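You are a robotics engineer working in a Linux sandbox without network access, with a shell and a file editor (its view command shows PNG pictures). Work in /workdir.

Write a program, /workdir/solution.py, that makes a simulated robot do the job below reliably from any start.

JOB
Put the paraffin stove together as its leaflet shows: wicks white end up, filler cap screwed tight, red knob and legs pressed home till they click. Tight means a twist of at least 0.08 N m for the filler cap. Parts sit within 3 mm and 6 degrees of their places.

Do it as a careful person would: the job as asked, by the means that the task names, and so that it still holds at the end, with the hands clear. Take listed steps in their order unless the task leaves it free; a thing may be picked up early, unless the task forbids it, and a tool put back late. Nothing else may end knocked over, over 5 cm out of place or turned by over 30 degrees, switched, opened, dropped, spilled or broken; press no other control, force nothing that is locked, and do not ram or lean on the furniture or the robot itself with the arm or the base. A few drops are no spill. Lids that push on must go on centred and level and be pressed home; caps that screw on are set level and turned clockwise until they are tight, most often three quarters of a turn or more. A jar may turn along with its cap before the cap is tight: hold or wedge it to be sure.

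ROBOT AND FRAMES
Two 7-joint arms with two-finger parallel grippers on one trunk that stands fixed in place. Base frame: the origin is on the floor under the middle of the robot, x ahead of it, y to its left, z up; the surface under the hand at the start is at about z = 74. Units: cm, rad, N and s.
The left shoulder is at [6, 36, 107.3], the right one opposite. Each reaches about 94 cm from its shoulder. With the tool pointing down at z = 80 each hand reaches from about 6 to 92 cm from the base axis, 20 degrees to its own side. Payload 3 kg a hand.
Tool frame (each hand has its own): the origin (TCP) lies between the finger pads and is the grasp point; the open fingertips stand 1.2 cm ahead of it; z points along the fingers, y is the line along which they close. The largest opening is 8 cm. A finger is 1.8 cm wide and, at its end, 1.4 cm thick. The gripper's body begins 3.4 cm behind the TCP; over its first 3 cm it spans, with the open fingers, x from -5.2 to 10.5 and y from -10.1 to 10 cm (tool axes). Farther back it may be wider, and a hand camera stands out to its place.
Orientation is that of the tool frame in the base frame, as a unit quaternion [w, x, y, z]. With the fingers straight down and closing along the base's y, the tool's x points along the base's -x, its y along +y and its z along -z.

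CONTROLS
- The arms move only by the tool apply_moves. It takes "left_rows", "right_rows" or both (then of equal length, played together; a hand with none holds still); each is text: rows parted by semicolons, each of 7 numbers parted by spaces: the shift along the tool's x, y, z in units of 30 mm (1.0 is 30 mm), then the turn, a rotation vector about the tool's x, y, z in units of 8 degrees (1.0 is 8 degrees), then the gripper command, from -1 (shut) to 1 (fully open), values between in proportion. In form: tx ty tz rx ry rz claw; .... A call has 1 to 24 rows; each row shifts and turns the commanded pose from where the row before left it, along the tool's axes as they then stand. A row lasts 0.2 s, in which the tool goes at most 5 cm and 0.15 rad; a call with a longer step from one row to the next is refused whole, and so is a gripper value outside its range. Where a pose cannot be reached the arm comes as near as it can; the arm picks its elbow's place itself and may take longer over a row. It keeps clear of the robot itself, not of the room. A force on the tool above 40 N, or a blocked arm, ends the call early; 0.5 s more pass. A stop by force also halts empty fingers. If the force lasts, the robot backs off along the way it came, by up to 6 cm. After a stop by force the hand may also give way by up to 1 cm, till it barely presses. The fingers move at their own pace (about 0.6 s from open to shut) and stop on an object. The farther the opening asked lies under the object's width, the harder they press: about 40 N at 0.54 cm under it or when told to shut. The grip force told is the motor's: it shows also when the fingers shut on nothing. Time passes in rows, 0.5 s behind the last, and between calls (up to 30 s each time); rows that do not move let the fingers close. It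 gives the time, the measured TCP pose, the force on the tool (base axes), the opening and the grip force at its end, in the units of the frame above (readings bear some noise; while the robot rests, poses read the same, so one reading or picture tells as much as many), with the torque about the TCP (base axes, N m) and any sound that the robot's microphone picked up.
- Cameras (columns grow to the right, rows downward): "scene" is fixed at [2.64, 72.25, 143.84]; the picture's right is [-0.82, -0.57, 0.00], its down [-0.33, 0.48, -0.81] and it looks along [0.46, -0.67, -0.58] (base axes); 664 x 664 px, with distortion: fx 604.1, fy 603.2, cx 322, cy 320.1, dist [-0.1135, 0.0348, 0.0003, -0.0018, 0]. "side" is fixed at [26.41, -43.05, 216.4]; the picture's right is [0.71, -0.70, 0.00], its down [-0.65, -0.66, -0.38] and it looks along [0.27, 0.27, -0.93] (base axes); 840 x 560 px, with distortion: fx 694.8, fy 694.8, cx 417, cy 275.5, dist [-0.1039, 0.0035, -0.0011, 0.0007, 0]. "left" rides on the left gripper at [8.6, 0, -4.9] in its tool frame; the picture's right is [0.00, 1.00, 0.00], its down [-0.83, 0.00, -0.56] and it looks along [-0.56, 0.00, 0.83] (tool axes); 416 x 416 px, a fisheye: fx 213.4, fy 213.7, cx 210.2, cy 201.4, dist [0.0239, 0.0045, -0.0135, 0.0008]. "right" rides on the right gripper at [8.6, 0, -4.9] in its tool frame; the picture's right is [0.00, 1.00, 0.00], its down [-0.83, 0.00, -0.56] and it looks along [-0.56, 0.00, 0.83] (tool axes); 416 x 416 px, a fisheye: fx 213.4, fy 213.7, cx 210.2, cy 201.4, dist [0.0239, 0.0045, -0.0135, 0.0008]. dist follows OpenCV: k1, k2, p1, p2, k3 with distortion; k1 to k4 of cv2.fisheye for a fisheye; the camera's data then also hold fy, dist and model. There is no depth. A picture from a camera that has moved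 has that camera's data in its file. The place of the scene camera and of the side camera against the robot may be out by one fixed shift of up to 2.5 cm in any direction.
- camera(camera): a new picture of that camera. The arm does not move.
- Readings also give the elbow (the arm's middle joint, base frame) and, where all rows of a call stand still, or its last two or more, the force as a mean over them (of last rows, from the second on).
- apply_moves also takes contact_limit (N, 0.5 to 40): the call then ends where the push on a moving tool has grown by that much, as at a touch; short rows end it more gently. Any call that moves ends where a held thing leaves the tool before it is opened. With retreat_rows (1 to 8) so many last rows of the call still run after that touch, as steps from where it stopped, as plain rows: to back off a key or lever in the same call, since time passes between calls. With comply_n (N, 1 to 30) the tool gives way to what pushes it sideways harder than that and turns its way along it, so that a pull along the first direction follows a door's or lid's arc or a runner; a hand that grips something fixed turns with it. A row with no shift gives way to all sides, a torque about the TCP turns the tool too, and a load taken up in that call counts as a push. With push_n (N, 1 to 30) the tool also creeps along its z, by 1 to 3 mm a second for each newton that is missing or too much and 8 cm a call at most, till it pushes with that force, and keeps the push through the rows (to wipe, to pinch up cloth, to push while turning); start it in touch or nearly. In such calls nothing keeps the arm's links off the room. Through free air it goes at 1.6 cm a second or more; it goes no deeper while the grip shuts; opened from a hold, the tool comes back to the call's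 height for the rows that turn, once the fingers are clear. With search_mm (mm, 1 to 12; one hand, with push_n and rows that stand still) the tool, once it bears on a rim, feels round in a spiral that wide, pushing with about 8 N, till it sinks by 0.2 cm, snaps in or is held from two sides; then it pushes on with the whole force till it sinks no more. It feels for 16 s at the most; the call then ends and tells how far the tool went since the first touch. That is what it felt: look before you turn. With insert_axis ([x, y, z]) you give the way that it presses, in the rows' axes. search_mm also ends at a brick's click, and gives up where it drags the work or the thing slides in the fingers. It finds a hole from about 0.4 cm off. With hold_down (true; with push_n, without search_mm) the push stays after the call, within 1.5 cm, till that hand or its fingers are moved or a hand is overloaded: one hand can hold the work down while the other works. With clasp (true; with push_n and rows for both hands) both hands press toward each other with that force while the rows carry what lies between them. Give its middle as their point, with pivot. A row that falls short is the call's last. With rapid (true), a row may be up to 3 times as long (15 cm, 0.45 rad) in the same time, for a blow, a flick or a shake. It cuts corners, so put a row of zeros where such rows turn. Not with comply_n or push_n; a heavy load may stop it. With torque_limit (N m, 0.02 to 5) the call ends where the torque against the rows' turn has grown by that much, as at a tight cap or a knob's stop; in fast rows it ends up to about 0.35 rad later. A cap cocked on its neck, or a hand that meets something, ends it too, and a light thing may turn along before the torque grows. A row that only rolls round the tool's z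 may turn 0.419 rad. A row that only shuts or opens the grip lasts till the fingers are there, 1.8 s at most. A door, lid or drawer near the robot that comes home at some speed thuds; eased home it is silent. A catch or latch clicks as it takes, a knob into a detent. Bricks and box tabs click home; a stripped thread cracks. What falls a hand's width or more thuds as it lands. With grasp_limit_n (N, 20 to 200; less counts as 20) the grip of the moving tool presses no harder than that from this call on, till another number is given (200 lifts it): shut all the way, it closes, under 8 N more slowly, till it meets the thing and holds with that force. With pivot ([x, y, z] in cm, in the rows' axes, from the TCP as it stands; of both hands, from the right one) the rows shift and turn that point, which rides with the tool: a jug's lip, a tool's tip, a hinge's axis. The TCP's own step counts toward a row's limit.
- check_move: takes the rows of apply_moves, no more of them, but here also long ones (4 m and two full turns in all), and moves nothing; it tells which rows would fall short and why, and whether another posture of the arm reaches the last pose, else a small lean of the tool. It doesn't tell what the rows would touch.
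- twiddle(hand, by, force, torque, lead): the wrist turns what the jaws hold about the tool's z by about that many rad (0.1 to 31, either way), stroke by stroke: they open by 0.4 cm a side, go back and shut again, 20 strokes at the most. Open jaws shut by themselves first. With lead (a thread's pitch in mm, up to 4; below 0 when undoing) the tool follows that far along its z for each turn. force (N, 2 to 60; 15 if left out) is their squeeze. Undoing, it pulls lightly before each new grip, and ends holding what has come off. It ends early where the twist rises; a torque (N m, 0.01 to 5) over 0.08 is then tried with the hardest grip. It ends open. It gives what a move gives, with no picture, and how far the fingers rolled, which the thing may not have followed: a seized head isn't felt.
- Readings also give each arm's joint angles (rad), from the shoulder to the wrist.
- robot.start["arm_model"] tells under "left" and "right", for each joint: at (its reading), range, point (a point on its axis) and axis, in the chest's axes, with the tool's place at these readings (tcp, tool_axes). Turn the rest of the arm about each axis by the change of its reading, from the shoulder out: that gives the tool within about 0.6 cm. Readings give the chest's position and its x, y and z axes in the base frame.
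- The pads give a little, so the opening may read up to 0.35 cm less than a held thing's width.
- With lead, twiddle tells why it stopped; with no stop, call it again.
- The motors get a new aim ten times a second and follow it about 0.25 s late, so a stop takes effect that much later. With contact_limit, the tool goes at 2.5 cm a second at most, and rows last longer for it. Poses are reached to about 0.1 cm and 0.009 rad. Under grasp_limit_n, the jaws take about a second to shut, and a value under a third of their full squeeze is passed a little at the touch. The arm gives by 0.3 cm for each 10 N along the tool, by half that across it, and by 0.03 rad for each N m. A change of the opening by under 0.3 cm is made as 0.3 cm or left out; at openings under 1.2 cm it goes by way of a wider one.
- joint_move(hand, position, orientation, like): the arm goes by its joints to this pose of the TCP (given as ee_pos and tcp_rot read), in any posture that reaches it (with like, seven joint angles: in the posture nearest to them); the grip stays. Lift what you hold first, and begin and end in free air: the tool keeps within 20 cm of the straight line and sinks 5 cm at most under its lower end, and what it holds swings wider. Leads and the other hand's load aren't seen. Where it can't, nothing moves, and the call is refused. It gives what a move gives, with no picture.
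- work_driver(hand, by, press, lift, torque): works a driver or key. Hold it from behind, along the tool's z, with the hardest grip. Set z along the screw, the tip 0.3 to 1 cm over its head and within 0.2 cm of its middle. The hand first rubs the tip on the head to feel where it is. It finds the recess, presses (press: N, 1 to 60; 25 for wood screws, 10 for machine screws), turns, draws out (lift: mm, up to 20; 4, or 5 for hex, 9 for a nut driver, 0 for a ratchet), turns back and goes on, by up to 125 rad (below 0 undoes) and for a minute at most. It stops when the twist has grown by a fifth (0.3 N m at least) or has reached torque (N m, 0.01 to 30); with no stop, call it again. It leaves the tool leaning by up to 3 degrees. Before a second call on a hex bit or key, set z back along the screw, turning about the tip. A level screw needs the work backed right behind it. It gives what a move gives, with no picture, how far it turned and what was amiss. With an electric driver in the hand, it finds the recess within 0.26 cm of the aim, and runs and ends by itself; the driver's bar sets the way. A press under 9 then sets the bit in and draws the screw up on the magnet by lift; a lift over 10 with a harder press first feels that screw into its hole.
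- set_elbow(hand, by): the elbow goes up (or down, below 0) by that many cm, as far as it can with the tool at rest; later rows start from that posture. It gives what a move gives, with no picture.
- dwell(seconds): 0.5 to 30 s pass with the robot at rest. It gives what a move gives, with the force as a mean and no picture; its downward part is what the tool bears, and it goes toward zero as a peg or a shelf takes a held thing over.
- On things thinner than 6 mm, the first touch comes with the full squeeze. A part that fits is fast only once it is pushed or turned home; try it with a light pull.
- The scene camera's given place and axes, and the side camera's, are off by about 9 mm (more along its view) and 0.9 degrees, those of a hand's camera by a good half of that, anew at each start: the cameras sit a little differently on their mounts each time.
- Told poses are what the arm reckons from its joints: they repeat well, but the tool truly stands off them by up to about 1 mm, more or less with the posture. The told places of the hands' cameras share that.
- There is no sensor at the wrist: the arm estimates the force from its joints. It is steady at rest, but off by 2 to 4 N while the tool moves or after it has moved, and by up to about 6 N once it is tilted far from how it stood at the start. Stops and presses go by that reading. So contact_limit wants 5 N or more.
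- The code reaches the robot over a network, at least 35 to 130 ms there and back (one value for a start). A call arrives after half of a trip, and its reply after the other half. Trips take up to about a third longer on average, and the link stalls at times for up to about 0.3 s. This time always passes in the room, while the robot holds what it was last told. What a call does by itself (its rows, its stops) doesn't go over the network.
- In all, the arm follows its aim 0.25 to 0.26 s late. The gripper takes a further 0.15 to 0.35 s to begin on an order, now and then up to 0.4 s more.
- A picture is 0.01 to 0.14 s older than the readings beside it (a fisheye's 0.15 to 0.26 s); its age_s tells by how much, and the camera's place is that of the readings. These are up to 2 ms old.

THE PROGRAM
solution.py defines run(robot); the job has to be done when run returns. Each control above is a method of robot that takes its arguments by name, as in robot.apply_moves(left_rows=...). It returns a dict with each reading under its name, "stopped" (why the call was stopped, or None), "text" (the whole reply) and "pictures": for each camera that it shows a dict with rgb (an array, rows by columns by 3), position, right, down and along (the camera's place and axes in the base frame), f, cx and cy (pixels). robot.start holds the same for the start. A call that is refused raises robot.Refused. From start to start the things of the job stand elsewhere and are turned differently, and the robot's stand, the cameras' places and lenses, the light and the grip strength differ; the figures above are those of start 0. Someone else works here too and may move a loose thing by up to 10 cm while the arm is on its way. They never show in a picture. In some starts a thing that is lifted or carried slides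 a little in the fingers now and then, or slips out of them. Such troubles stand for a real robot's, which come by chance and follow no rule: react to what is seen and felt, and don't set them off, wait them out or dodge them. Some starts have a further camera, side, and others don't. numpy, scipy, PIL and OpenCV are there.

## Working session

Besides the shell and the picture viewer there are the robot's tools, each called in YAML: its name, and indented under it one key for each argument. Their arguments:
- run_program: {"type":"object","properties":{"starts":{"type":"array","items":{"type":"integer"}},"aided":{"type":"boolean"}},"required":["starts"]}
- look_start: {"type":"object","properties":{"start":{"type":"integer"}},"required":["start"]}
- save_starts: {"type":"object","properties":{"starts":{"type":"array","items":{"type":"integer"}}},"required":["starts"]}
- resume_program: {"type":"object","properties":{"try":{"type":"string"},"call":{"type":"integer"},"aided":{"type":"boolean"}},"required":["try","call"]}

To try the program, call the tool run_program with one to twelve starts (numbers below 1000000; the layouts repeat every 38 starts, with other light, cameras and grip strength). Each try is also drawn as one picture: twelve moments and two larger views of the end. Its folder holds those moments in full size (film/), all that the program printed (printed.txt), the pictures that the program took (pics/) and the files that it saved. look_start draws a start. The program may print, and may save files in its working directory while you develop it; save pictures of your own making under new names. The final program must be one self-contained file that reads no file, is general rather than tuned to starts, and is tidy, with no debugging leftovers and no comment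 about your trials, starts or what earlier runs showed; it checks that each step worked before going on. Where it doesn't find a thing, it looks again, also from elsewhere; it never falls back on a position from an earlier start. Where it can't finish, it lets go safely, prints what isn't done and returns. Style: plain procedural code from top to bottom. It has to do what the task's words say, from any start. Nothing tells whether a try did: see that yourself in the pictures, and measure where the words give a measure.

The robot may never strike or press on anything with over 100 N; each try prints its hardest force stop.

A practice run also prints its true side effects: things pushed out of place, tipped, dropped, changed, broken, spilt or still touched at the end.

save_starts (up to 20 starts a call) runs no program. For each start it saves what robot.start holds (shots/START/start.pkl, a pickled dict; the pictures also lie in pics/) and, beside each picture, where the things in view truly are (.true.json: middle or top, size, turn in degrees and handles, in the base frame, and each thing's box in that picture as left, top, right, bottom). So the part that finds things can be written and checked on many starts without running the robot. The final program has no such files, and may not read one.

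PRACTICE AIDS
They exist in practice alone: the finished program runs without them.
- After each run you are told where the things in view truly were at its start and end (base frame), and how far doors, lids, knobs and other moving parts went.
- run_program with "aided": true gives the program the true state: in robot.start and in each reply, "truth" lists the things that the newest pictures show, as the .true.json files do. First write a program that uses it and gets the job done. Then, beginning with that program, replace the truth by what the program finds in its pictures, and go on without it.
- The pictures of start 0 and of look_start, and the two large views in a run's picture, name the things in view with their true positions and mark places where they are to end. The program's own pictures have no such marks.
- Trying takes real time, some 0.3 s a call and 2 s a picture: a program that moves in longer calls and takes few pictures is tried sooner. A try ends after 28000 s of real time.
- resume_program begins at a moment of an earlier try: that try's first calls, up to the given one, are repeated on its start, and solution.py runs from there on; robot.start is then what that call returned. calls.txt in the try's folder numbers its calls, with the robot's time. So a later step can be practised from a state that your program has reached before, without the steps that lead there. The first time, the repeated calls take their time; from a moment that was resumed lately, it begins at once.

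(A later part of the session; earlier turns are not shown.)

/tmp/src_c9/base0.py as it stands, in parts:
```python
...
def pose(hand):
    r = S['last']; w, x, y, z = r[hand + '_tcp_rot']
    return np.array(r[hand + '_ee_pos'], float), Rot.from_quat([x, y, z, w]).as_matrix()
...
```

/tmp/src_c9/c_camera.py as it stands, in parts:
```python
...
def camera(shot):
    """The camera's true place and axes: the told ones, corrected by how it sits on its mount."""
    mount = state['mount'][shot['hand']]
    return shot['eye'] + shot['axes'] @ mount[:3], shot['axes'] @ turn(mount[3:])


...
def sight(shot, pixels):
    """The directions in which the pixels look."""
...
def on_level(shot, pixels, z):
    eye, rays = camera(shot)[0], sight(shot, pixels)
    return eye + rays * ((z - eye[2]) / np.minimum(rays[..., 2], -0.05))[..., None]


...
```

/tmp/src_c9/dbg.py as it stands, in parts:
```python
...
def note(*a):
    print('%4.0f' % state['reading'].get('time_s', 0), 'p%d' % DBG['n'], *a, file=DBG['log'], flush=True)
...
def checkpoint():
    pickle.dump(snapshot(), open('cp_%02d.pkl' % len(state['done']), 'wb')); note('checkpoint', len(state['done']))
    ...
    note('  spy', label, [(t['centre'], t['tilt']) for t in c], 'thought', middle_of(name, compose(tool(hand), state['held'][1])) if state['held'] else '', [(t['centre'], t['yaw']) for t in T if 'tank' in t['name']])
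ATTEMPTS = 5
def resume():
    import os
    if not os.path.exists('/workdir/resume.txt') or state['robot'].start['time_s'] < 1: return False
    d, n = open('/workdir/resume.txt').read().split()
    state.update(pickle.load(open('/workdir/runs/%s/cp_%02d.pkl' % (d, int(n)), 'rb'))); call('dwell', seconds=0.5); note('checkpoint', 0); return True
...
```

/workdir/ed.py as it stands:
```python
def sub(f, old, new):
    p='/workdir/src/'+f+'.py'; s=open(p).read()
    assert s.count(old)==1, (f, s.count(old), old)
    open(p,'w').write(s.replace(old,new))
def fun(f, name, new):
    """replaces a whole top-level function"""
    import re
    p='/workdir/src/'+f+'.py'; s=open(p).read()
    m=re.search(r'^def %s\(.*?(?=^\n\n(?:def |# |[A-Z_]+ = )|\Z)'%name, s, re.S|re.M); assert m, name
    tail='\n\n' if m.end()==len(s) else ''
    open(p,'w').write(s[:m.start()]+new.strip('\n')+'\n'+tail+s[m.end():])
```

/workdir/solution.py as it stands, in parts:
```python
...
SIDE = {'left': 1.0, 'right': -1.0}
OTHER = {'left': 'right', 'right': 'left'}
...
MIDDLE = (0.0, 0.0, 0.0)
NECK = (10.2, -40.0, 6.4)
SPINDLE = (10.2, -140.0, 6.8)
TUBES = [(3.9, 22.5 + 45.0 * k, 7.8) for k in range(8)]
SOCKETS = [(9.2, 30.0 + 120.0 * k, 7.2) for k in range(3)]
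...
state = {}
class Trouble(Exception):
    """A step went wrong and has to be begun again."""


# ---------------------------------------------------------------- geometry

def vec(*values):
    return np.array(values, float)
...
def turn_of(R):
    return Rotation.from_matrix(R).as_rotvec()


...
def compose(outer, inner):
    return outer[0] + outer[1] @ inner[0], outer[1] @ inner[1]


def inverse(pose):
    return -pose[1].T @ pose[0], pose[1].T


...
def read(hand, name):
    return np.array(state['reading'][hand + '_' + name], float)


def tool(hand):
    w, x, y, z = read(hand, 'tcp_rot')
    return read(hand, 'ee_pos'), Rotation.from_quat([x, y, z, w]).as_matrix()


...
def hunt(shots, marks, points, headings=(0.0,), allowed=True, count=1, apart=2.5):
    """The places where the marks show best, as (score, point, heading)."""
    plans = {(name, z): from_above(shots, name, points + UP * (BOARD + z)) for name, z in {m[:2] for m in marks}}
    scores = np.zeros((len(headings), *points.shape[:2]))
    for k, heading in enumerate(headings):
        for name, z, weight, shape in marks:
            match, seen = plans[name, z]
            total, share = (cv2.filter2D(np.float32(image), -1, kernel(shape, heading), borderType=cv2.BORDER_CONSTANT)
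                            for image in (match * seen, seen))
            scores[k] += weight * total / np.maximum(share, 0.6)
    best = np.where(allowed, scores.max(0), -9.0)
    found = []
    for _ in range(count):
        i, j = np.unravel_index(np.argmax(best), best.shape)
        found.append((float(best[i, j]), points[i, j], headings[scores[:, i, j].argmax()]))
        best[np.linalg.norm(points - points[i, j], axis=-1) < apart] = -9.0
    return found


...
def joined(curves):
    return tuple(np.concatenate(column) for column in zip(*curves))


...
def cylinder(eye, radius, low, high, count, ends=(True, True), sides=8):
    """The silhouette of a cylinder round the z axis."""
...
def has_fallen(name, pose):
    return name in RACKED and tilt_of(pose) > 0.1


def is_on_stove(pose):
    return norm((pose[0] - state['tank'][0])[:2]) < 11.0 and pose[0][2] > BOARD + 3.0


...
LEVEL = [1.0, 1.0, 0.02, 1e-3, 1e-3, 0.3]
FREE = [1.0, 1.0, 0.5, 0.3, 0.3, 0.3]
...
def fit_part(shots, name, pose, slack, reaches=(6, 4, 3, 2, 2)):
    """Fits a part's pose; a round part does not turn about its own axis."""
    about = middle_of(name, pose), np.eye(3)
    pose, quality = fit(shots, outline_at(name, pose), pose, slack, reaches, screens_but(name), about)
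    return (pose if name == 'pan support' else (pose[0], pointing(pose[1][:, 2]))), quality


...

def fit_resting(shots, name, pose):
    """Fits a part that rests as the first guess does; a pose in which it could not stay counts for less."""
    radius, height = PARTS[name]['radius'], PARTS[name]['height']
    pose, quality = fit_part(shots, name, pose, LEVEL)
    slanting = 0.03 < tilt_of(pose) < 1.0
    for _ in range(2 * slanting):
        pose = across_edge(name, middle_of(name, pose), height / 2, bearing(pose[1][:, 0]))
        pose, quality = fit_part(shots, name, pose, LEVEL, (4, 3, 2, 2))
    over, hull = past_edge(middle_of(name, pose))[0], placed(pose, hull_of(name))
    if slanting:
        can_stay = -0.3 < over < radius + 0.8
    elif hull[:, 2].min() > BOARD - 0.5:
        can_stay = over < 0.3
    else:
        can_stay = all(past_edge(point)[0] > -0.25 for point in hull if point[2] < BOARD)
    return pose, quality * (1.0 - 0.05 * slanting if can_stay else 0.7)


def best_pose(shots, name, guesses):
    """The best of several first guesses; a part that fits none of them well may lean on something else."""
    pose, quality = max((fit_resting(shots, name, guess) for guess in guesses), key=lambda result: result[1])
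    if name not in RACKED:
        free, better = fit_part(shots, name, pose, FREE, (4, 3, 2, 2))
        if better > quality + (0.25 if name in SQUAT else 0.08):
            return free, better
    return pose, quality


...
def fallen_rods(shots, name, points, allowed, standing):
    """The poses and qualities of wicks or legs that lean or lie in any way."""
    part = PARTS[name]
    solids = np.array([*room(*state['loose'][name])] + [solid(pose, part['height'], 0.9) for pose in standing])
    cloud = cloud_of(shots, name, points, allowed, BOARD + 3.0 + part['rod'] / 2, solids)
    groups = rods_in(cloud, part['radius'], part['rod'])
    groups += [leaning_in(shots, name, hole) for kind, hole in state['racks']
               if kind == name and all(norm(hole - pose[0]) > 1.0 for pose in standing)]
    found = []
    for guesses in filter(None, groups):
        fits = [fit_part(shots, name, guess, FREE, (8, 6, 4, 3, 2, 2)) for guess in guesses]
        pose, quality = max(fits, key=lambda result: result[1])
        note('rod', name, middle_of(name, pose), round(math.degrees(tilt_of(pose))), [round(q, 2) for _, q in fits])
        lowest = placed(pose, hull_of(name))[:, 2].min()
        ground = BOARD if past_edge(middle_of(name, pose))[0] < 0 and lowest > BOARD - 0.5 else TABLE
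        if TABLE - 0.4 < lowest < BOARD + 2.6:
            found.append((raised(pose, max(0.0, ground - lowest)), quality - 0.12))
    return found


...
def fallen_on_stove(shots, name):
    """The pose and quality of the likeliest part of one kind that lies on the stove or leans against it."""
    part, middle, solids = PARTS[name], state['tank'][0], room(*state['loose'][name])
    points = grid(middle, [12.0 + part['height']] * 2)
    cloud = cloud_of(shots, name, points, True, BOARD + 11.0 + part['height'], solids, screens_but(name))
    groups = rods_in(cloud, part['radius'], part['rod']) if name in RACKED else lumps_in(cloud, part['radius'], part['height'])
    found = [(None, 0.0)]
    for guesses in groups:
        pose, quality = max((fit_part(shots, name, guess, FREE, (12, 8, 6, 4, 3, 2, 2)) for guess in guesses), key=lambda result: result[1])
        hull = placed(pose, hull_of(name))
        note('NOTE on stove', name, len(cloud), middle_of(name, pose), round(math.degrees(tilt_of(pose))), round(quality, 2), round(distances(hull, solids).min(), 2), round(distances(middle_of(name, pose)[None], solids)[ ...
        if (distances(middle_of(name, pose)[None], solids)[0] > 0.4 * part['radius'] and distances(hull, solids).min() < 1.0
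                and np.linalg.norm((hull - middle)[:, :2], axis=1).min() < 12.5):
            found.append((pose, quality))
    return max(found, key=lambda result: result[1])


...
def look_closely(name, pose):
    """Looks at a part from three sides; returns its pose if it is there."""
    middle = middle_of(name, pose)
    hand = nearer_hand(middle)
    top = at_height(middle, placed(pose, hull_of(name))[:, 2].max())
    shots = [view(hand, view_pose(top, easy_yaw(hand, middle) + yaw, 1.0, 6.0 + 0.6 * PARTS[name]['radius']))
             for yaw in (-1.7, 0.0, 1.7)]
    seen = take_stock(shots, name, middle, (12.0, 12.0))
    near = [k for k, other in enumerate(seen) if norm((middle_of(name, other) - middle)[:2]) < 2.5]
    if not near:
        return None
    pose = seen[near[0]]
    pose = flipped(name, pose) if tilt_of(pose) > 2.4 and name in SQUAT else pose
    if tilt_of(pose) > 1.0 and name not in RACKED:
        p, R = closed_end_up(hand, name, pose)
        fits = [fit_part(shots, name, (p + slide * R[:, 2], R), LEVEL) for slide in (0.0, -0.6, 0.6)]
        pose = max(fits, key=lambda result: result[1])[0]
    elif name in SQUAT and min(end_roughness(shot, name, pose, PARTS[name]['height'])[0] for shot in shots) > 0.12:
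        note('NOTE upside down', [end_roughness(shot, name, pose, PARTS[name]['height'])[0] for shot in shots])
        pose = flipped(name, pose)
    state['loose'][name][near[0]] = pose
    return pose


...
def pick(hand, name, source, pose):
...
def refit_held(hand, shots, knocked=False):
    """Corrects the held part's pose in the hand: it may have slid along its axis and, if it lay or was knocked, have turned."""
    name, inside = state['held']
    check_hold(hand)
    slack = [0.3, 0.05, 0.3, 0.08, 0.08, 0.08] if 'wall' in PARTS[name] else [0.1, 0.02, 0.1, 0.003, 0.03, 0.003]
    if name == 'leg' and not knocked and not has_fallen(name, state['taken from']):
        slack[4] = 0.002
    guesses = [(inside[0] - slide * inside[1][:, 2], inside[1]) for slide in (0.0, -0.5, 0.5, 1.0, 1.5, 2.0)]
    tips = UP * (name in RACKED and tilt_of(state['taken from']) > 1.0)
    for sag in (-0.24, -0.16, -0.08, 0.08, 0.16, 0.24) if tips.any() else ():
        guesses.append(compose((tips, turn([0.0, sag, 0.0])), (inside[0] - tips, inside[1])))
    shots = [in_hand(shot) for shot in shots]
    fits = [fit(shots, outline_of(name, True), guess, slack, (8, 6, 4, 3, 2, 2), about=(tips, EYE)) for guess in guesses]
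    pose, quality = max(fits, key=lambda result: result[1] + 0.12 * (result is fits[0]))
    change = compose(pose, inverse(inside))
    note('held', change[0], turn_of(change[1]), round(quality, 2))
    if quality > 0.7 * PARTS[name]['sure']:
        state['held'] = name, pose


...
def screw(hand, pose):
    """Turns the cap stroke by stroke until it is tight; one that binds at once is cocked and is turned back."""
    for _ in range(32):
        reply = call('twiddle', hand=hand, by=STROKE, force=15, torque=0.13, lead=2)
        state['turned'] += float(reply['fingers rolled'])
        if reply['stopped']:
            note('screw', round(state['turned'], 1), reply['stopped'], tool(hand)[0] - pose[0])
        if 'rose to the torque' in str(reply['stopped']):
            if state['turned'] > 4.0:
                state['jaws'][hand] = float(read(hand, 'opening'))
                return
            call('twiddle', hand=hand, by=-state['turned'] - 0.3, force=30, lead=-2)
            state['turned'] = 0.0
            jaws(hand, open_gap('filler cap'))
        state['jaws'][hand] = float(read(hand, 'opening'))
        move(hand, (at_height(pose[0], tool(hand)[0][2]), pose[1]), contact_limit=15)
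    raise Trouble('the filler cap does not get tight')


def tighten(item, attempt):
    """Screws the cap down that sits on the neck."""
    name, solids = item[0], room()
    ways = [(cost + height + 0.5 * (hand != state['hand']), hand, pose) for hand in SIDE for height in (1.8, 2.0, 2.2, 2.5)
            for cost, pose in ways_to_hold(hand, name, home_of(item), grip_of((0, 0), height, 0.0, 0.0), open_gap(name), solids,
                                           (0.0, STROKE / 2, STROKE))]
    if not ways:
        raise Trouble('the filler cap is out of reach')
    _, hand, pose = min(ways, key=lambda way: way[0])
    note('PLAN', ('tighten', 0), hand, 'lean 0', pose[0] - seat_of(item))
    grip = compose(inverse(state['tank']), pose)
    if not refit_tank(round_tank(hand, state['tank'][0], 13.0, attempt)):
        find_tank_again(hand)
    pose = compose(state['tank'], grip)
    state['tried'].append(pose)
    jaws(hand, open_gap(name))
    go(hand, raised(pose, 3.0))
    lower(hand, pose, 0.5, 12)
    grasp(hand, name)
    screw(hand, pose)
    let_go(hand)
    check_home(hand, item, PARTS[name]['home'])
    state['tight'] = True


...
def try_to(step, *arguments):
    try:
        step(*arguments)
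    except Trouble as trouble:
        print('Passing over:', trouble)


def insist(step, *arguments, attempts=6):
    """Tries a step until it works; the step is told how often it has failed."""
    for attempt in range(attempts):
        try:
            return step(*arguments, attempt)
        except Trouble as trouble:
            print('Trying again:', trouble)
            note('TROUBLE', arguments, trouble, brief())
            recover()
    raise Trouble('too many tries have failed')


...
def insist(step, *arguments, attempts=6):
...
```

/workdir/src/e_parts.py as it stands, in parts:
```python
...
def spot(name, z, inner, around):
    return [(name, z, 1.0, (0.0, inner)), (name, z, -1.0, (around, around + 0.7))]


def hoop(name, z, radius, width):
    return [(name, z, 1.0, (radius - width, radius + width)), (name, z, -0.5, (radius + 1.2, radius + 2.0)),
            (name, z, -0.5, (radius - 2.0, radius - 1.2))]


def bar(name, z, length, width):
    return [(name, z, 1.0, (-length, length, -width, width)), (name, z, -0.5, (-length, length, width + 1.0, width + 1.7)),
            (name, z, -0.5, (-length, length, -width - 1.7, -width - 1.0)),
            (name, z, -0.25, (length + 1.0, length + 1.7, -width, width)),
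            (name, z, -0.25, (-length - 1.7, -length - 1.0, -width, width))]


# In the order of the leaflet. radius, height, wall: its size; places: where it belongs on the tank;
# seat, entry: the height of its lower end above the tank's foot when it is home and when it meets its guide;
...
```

```bash
cd /workdir; cp -r src /tmp/src_c10; cat > /tmp/e1.py <<'EOF'
exec(open('/workdir/ed.py').read())
fun('j_work', 'run', '''def begin(robot):
    state.update({
        'robot': robot, 'reading': robot.start, 'heard': '', 'hand': 'left', 'held high': set(),
        'jaws': {hand: 8.0 for hand in SIDE}, 'mount': {hand: np.zeros(6) for hand in SIDE},
        'balance': {hand: np.ones(3, np.float32) for hand in SIDE},
        'loose': {name: [] for name in PARTS}, 'racks': [], 'surveys': 0,
        'held': None, 'taken from': None, 'width': 0.0, 'tried': [], 'done': set(), 'fast': set(), 'turned': 0.0})


def run(robot):
    begin(robot)
    to_do = [(name, k) for name in PARTS for k in range(len(PARTS[name]['places']))]
    try:
        for hand in SIDE:
            insist(get_to_know, hand, attempts=3)
        insist(prepare, attempts=3)
        while to_do:
            insist(assemble, to_do[0], attempts=6)
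            if to_do[0][0] == 'filler cap':
                insist(tighten, to_do[0], attempts=3)
            to_do.pop(0)
    except Trouble as trouble:
        print('Stopped:', trouble)
    for hand in (state['hand'], OTHER[state['hand']]):
        try_to(park, hand)
    print('Not done: ' + ', '.join(name for name, _ in to_do) if to_do else 'The stove is put together.')
''')
sub('j_work', "    state['tight'] = True\n", "")
sub('j_work', "def insist(step, *arguments, attempts=6):", "def insist(step, *arguments, attempts):")
sub('j_work', """    change = compose(pose, inverse(inside))
    note('held', change[0], turn_of(change[1]), round(quality, 2))
""", """    note('held', compose(pose, inverse(inside))[0], turn_of(compose(pose, inverse(inside))[1]), round(quality, 2))
""")
sub('j_work', """        if reply['stopped']:
            note('screw', round(state['turned'], 1), reply['stopped'], tool(hand)[0] - pose[0])
""", """        note_if(reply['stopped'], 'screw', round(state['turned'], 1), reply['stopped'], tool(hand)[0] - pose[0])
""")
sub('j_work', """    except Trouble as trouble:
        print('Passing over:', trouble)""", """    except MISHAPS as trouble:
        print('Passing over:', trouble)""")
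sub('j_work', """        except Trouble as trouble:
            print('Trying again:', trouble)""", """        except MISHAPS as trouble:
            print('Trying again:', trouble)""")
sub('a_head', '''    """A step went wrong and has to be begun again."""
''', '''    """A step went wrong and has to be begun again."""


# Pictures that show nothing of use can also leave a search or a fit without data.
MISHAPS = (Trouble, ValueError, IndexError)
''')
s = open('/workdir/src/e_parts.py').read()
a, b = s.index('# In the order of the leaflet.'), s.index("SQUAT = ")
s = s[:a] + '''# The parts in the order of the leaflet.
#   radius, height, wall, rod: its size; rack: the half widths and the height of the rack that it comes in
#   places: where it belongs on the tank
#   entry, seat, home: how high its lower end is above the tank's foot when it meets its guide, sits and is screwed down
#   hover: how far above its seat it is lined up; caught: how far above its seat it is safe in its guide
#   width: the opening when it is held; beside: where it is held, if not on its axis
#   grips, level_grips: the heights to hold it at when it stands and when it lies
#   standing, lying, colour: the marks by which it is found; sure: the share of its edges that have to be seen
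PARTS = {
    'filler cap': dict(
        radius=1.5, height=1.8, places=[NECK], entry=6.4, seat=5.6, home=5.25, hover=4.0, caught=0.3,
        width=2.85, grips=(1.45, 1.75),
        standing=spot('brass', 0.5, 1.0, 2.4), colour='brass', sure=0.4),
    'red knob': dict(
        radius=1.35, height=1.85, places=[SPINDLE], entry=6.8, seat=5.5, hover=4.5, caught=1.15,
        width=2.7, grips=(1.45, 1.75),
        standing=spot('red', 0.5, 1.0, 2.4), colour='red', sure=0.4),
    'wick': dict(
        radius=0.5, height=4.7, rod=3.7, rack=(2.2, 2.2, 1.2), places=TUBES, entry=7.8, seat=6.35, hover=7.0, caught=1.25,
        width=0.86, grips=(3.2, 3.6, 4.1), level_grips=(2.6, 3.2),
        standing=spot('pale', 4.4, 0.31, 0.9) + spot('brass', 2.5, 0.31, 1.5), colour='brass', sure=0.4),
    'inner sleeve': dict(
        radius=2.85, height=8.6, places=[MIDDLE], entry=7.8, seat=6.4, hover=7.0, caught=0.4,
        width=5.63, grips=(7.2, 6.2),
        standing=spot('pale', 8.2, 2.4, 3.6), lying=bar('pale', 2.2, 3.9, 2.2), colour='pale', sure=0.4),
    'outer sleeve': dict(
        radius=5.25, height=8.2, wall=0.25, places=[MIDDLE], entry=7.2, seat=6.35, hover=11.0, caught=0.8,
        width=0.3, beside=[(0, 5.12), (0, -5.12)], grips=(7.2,),
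        standing=hoop('rim', 7.9, 5.15, 0.3), sure=0.3),
    'heat shield': dict(
        radius=7.42, height=9.5, wall=0.25, places=[MIDDLE], entry=7.2, seat=6.35, hover=11.0, caught=0.8,
        width=0.3, beside=[(0, 7.28), (0, -7.28)], grips=(8.5,),
        standing=hoop('pale', 9.2, 7.3, 0.3) + [('green', 4.5, 0.5, (7.0, 7.6))], sure=0.3),
    'leg': dict(
        radius=0.6, height=12.6, rod=12.0, rack=(2.05, 2.75, 2.0), places=SOCKETS, entry=7.2, seat=5.2, hover=5.0, caught=1.5,
        width=1.14, grips=(9.7, 10.3, 11.0), level_grips=(6.3, 7.5, 9.0),
        standing=[mark for z in (3.5, 7.0, 10.5) for mark in spot('dark', z, 0.31, 1.5)], colour='dark', sure=0.4),
    'pan support': dict(
        radius=10.65, height=2.75, wall=0.45, places=[MIDDLE], entry=17.8, seat=16.35, hover=4.5, caught=0.5,
        width=0.38, beside=[(4.3, 0), (-4.3, 0), (5.8, 0), (-5.8, 0)], grips=(2.0,),
        standing=hoop('dark', 0.8, 10.45, 0.3), sure=0.35),
}
''' + s[b:]
open('/workdir/src/e_parts.py', 'w').write(s)
open('/workdir/src/dbg.py', 'a').write('''
def note_if(c, *a):
    if c: note(*a)
def run(robot):
    begin(robot)
    to_do = [(name, k) for name in PARTS for k in range(len(PARTS[name]['places']))]
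    try:
        if not resume():
            for hand in SIDE:
                insist(get_to_know, hand, attempts=3)
            insist(prepare, attempts=3)
            checkpoint()
        to_do = [item for item in to_do if item not in state['done']]
        while to_do:
            insist(assemble, to_do[0], attempts=ATTEMPTS)
            if to_do[0][0] == 'filler cap':
                insist(tighten, to_do[0], attempts=3)
            to_do.pop(0)
            checkpoint()
    except Trouble as trouble:
        print('Stopped:', trouble)
    for hand in (state['hand'], OTHER[state['hand']]):
        try_to(park, hand)
    print('Not done: ' + ', '.join(name for name, _ in to_do) if to_do else 'The stove is put together.')
MISHAPS = (Trouble,)
''')
EOF
python3 /tmp/e1.py; sed -i 's/^ATTEMPTS = 5/ATTEMPTS = 6/' src/dbg.py
cat > final.py <<'EOF'
"""Builds solution.py from src without the debugging statements."""
import ast, glob, re, builtins
text = ''.join(open(f).read() for f in sorted(glob.glob('/workdir/src/[a-z]_*.py')))
drop = set()
for node in ast.walk(ast.parse(text)):
    if isinstance(node, ast.Expr) and isinstance(node.value, ast.Call) and getattr(node.value.func, 'id', '') in ('note', 'note_if', 'spy', 'tell_plan', 'checkpoint'):
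        drop |= set(range(node.lineno, node.end_lineno + 1))
text = '\n'.join(l for k, l in enumerate(text.split('\n'), 1) if k not in drop).rstrip() + '\n'
tree = ast.parse(text)
open('/workdir/solution.py', 'w').write(text)
names = [n.id for n in ast.walk(tree) if isinstance(n, ast.Name) and isinstance(n.ctx, ast.Load)]
tops = [n.name for n in tree.body if isinstance(n, (ast.FunctionDef, ast.ClassDef))] + [t.id for n in tree.body if isinstance(n, ast.Assign) for x in n.targets for t in ast.walk(x) if isinstance(t, ast.Name)]
print('unused top', [t for t in tops if t not in names], 'twice', {t for t in tops if tops.count(t) > 1})
known = set(tops) | set(dir(builtins)) | {'np', 'math', 'cv2', 'map_coordinates', 'Rotation'}
for f in tree.body:
    if isinstance(f, ast.FunctionDef):
        stored = {n.id for n in ast.walk(f) if isinstance(n, ast.Name) and isinstance(n.ctx, ast.Store)} | {a.arg for n in ast.walk(f) if isinstance(n, ast.arguments) for a in n.args + n.kwonlyargs + [x for x in (n.vararg, n.kwarg) if x]}
        stored |= {n.name for n in ast.walk(f) if isinstance(n, (ast.FunctionDef, ast.ExceptHandler)) and n is not f and n.name}
        loaded = {n.id for n in ast.walk(f) if isinstance(n, ast.Name) and isinstance(n.ctx, ast.Load)}
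        if stored - loaded - {'_'}: print('unused local', f.name, stored - loaded - {'_'})
        if loaded - stored - known: print('UNKNOWN', f.name, loaded - stored - known)
        if stored & set(tops): print('shadows', f.name, stored & set(tops))
lines = text.split('\n')
print(len(lines), 'lines;', 'long:', [(k, len(l)) for k, l in enumerate(lines, 1) if len(l) > 130])
EOF
python3 final.py; cat ed.py
```

```text
unused top ['on_level', 'run'] twice set()
shadows between {'sweep'}
shadows rows_through {'sweep'}
shadows hunt {'plans'}
shadows ways_to_hold {'sweep'}
shadows plans {'pick'}
shadows hover_over {'pick'}
shadows workable {'pick'}
shadows free_spots {'spot'}
shadows leads_on {'spot'}
shadows plan_rest {'spot'}
shadows put_back {'spot'}
unused local get_to_know {'attempt'}
unused local prepare {'attempt'}
2094 lines; long: [(690, 132), (720, 131), (722, 131), (956, 134), (1051, 133), (1530, 140)]
def sub(f, old, new):
    p='/workdir/src/'+f+'.py'; s=open(p).read()
    assert s.count(old)==1, (f, s.count(old), old)
    open(p,'w').write(s.replace(old,new))
def fun(f, name, new):
    """replaces a whole top-level function"""
    import re
    p='/workdir/src/'+f+'.py'; s=open(p).read()
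    m=re.search(r'^def %s\(.*?(?=^\n\n(?:def |# |[A-Z_]+ = )|\Z)'%name, s, re.S|re.M); assert m, name
    tail='\n\n' if m.end()==len(s) else ''
    open(p,'w').write(s[:m.start()]+new.strip('\n')+'\n'+tail+s[m.end():])
```

```bash
cd /workdir; grep -n "on_level" *.py src/*.py | grep -v solution.py | cut -c1-120; grep -n "sweep(\|spot(\| pick(\|def pick" src/[a-z]_*.py src/dbg.py src/e1[5-7].py | cut -c1-150; for n in 690 720 722 956 1051 1530; do sed -n ${n}p solution.py; done; awk 'length>120' solution.py | wc -l
```

```text
src/c_camera.py:53:def on_level(shot, pixels, z):
src/e_parts.py:62:def spot(name, z, inner, around):
src/e_parts.py:90:        standing=spot('brass', 0.5, 1.0, 2.4), colour='brass', sure=0.4),
src/e_parts.py:94:        standing=spot('red', 0.5, 1.0, 2.4), colour='red', sure=0.4),
src/e_parts.py:98:        standing=spot('pale', 4.4, 0.31, 0.9) + spot('brass', 2.5, 0.31, 1.5), colour='brass', sure=0.4),
src/e_parts.py:102:        standing=spot('pale', 8.2, 2.4, 3.6), lying=bar('pale', 2.2, 3.9, 2.2), colour='pale', sure=0.4),
src/e_parts.py:114:        standing=[mark for z in (3.5, 7.0, 10.5) for mark in spot('dark', z, 0.31, 1.5)], colour='dark', sure=0.4),
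src/i_look.py:8:def sweep(hand, middle, round_):
src/i_look.py:41:        middle = tank_middle(shots + sweep(hand, middle, round_))[0]
src/i_look.py:63:    shots = sweep('right', state['tank'][0], state['surveys']) + sweep('left', state['tank'][0], state['surveys'])
src/j_work.py:41:def pick(hand, name, source, pose):
src/j_work.py:390:    pick(hand, name, source, grip_pose)
    return joined([shaft, step, cylinder(eye, 0.35, 11.5, 12.2, 0, sides=2), cylinder(eye, 0.18, 12.5, 12.6, 12, (False, True), 1)])
            return [('blue', 'line', *circle(UP * 8.19, 5.145, 70)), ('any', 1, *cylinder(eye, 5.22, 0.0, 8.0, 50, (True, False)))]
            return [('blue', 'line', *circle(UP * 9.5, 7.32, 80)), ('green', 1, *cylinder(eye, 7.35, 0.0, 9.0, 60, (True, False)))]
    scores = sum(agreement(shots, colour, mouth + ways * (z - 1.0)) for colour, z, weight, _ in PARTS[name]['standing'] if weight > 0)
            found.append((*fit_part(shots, name, pose, FREE if has_fallen(name, pose) or is_on_stove(pose) else LEVEL), 0.7 * usual))
        pose, quality = max((fit_part(shots, name, guess, FREE, (12, 8, 6, 4, 3, 2, 2)) for guess in guesses), key=lambda result: result[1])
43
```

```bash
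cd /workdir; cat > /tmp/e2.py <<'EOF'
exec(open('/workdir/ed.py').read())
import re
def rx(f, a, b):
    p='/workdir/src/'+f+'.py'; s=open(p).read(); s2,n=re.subn(a,b,s); assert n,(f,a); open(p,'w').write(s2)
rx('c_camera', r'def on_level\(shot, pixels, z\):\n.*\n.*\n\n\n', '')
rx('e_parts', r'\bspot\(', 'dot(')
rx('i_look', r'\bsweep\(', 'look_over(')
sub('j_work', 'def pick(hand', 'def take(hand'); sub('j_work', '    pick(hand, name', '    take(hand, name')
sub('c_camera', "    plans = {(name, z)", "    maps = {(name, z)"); sub('c_camera', "plans[name, z]", "maps[name, z]")
sub('e_parts', "    return joined([shaft, step, cylinder(eye, 0.35, 11.5, 12.2, 0, sides=2), cylinder(eye, 0.18, 12.5, 12.6, 12, (False, True), 1)])",
 "    tip = cylinder(eye, 0.18, 12.5, 12.6, 12, (False, True), 1)\n    return joined([shaft, step, cylinder(eye, 0.35, 11.5, 12.2, 0, sides=2), tip])")
sub('e_parts', "5.145, 70)), ('any'", "5.145, 70)),\n                    ('any'")
sub('e_parts', "7.32, 80)), ('green'", "7.32, 80)),\n                    ('green'")
sub('f_find', "mouth + ways * (z - 1.0)) for colour", "mouth + ways * (z - 1.0))\n                 for colour")
sub('f_find', "            found.append((*fit_part(shots, name, pose, FREE if has_fallen(name, pose) or is_on_stove(pose) else LEVEL), 0.7 * usual))",
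 "            slack = FREE if has_fallen(name, pose) or is_on_stove(pose) else LEVEL\n            found.append((*fit_part(shots, name, pose, slack), 0.7 * usual))")
sub('f_find', "def fit_resting(", '''def surest(results):
    """Of (pose, quality) pairs the one with the best quality."""
    return max(results, key=lambda result: result[1])


def fit_resting(''')
sub('f_find', "max((fit_resting(shots, name, guess) for guess in guesses), key=lambda result: result[1])", "surest(fit_resting(shots, name, guess) for guess in guesses)")
sub('f_find', "max(fits, key=lambda result: result[1])", "surest(fits)")
sub('i_look', "max((fit_part(shots, name, guess, FREE, (12, 8, 6, 4, 3, 2, 2)) for guess in guesses), key=lambda result: result[1])", "surest(fit_part(shots, name, guess, FREE, (12, 8, 6, 4, 3, 2, 2)) for guess in guesses)")
sub('i_look', "max(found, key=lambda result: result[1])", "surest(found)")
sub('i_look', "max(fits, key=lambda result: result[1])[0]", "surest(fits)[0]")
EOF
python3 /tmp/e2.py; grep -n "pick\b" src/e1[5-7].py | head; python3 final.py; awk 'length>124 {print FILENAME": "NR": "$0}' solution.py
```

```text
unused top ['sight', 'run'] twice set()
unused local get_to_know {'attempt'}
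unused local prepare {'attempt'}
2099 lines; long: []
solution.py: 775:         radius=0.6, height=12.6, rod=12.0, rack=(2.05, 2.75, 2.0), places=SOCKETS, entry=7.2, seat=5.2, hover=5.0, caught=1.5,
solution.py: 989:         found.append([(middle - way * (length / 2 + slide), pointing(way)) for way in (axis, -axis) for slide in (0, -0.5, 0.5)])
solution.py: 996:     ways = [UP] + [flat(k * math.pi / 4) * math.sin(tilt) + UP * math.cos(tilt) for tilt in (0.5, 1.05, 1.57) for k in range(8)]
solution.py: 1100:         solids += [piece for pose in poses if all(pose is not other for other in without) for piece in solids_of(name, pose)]
solution.py: 1196:     call('joint_move', hand=hand, position=list(pose[0]), orientation=list(np.roll(Rotation.from_matrix(pose[1]).as_quat(), 1)),
solution.py: 1280:         grips |= {(2.0 + back / 2, (0, 0), heights[0], math.pi / 2, back, math.pi / 2) for back in (0.4, 0.8, 1.2, 1.6, 1.9)}
solution.py: 1301:     return (0.25 * max(0.0, abs(stretch(hand, pose) - 46.5) - 20.5) + 2.0 * max(0.0, 0.4 - bend(hand, pose)) + 0.1 * twist ** 2
solution.py: 1363:                 puts = ways_home(hand, name, target, grip, solids) if final else ways_down(hand, name, target, *hold, solids)
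solution.py: 1532:     groups = rods_in(cloud, part['radius'], part['rod']) if name in RACKED else lumps_in(cloud, part['radius'], part['height'])
solution.py: 1604:             not is_on_stove(pose), 2 * (tilt_of(pose) > 1.0) - has_fallen(name, pose), round(norm(pose[0] - state['tank'][0]))))
solution.py: 1639:     poses = [over] + [view_pose(over[0], easy_yaw(hand, middle) + yaw, 0.0, 2.0) for yaw in (0, -0.8, 0.8, -1.6, 1.6, -2.4, 2.4)]
solution.py: 1689:     """Corrects the held part's pose in the hand: it may have slid along its axis and, if it lay or was knocked, have turned."""
solution.py: 1852:     """Looks at a seat from several sides. A part that is home counts as done; of one that is only near, the pose is returned."""
solution.py: 1929:             for cost, pose in ways_to_hold(hand, name, home_of(item), grip_of((0, 0), height, 0.0, 0.0), open_gap(name), solids,
```

```bash
cd /workdir; cat > /tmp/e3.py <<'EOF'
exec(open('/workdir/ed.py').read())
import re
p='/workdir/src/c_camera.py'; s=open(p).read()
m=re.search(r'def sight\(.*?\n\n\n', s, re.S); open(p,'w').write(s.replace(m.group(0), ''))
open('/workdir/src/dbg.py','a').write('\n'+m.group(0)+'''def on_level(shot, pixels, z):
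    eye, rays = camera(shot)[0], sight(shot, pixels)
    return eye + rays * ((z - eye[2]) / np.minimum(rays[..., 2], -0.05))[..., None]
''')
EOF
python3 /tmp/e3.py; python3 final.py; grep -n -i "note\|debug\|trial\|start 0\|pickle\|open(" solution.py | head; ls resume.txt 2>/dev/null
```

```text
unused top ['run'] twice set()
unused local get_to_know {'attempt'}
unused local prepare {'attempt'}
2088 lines; long: []
```

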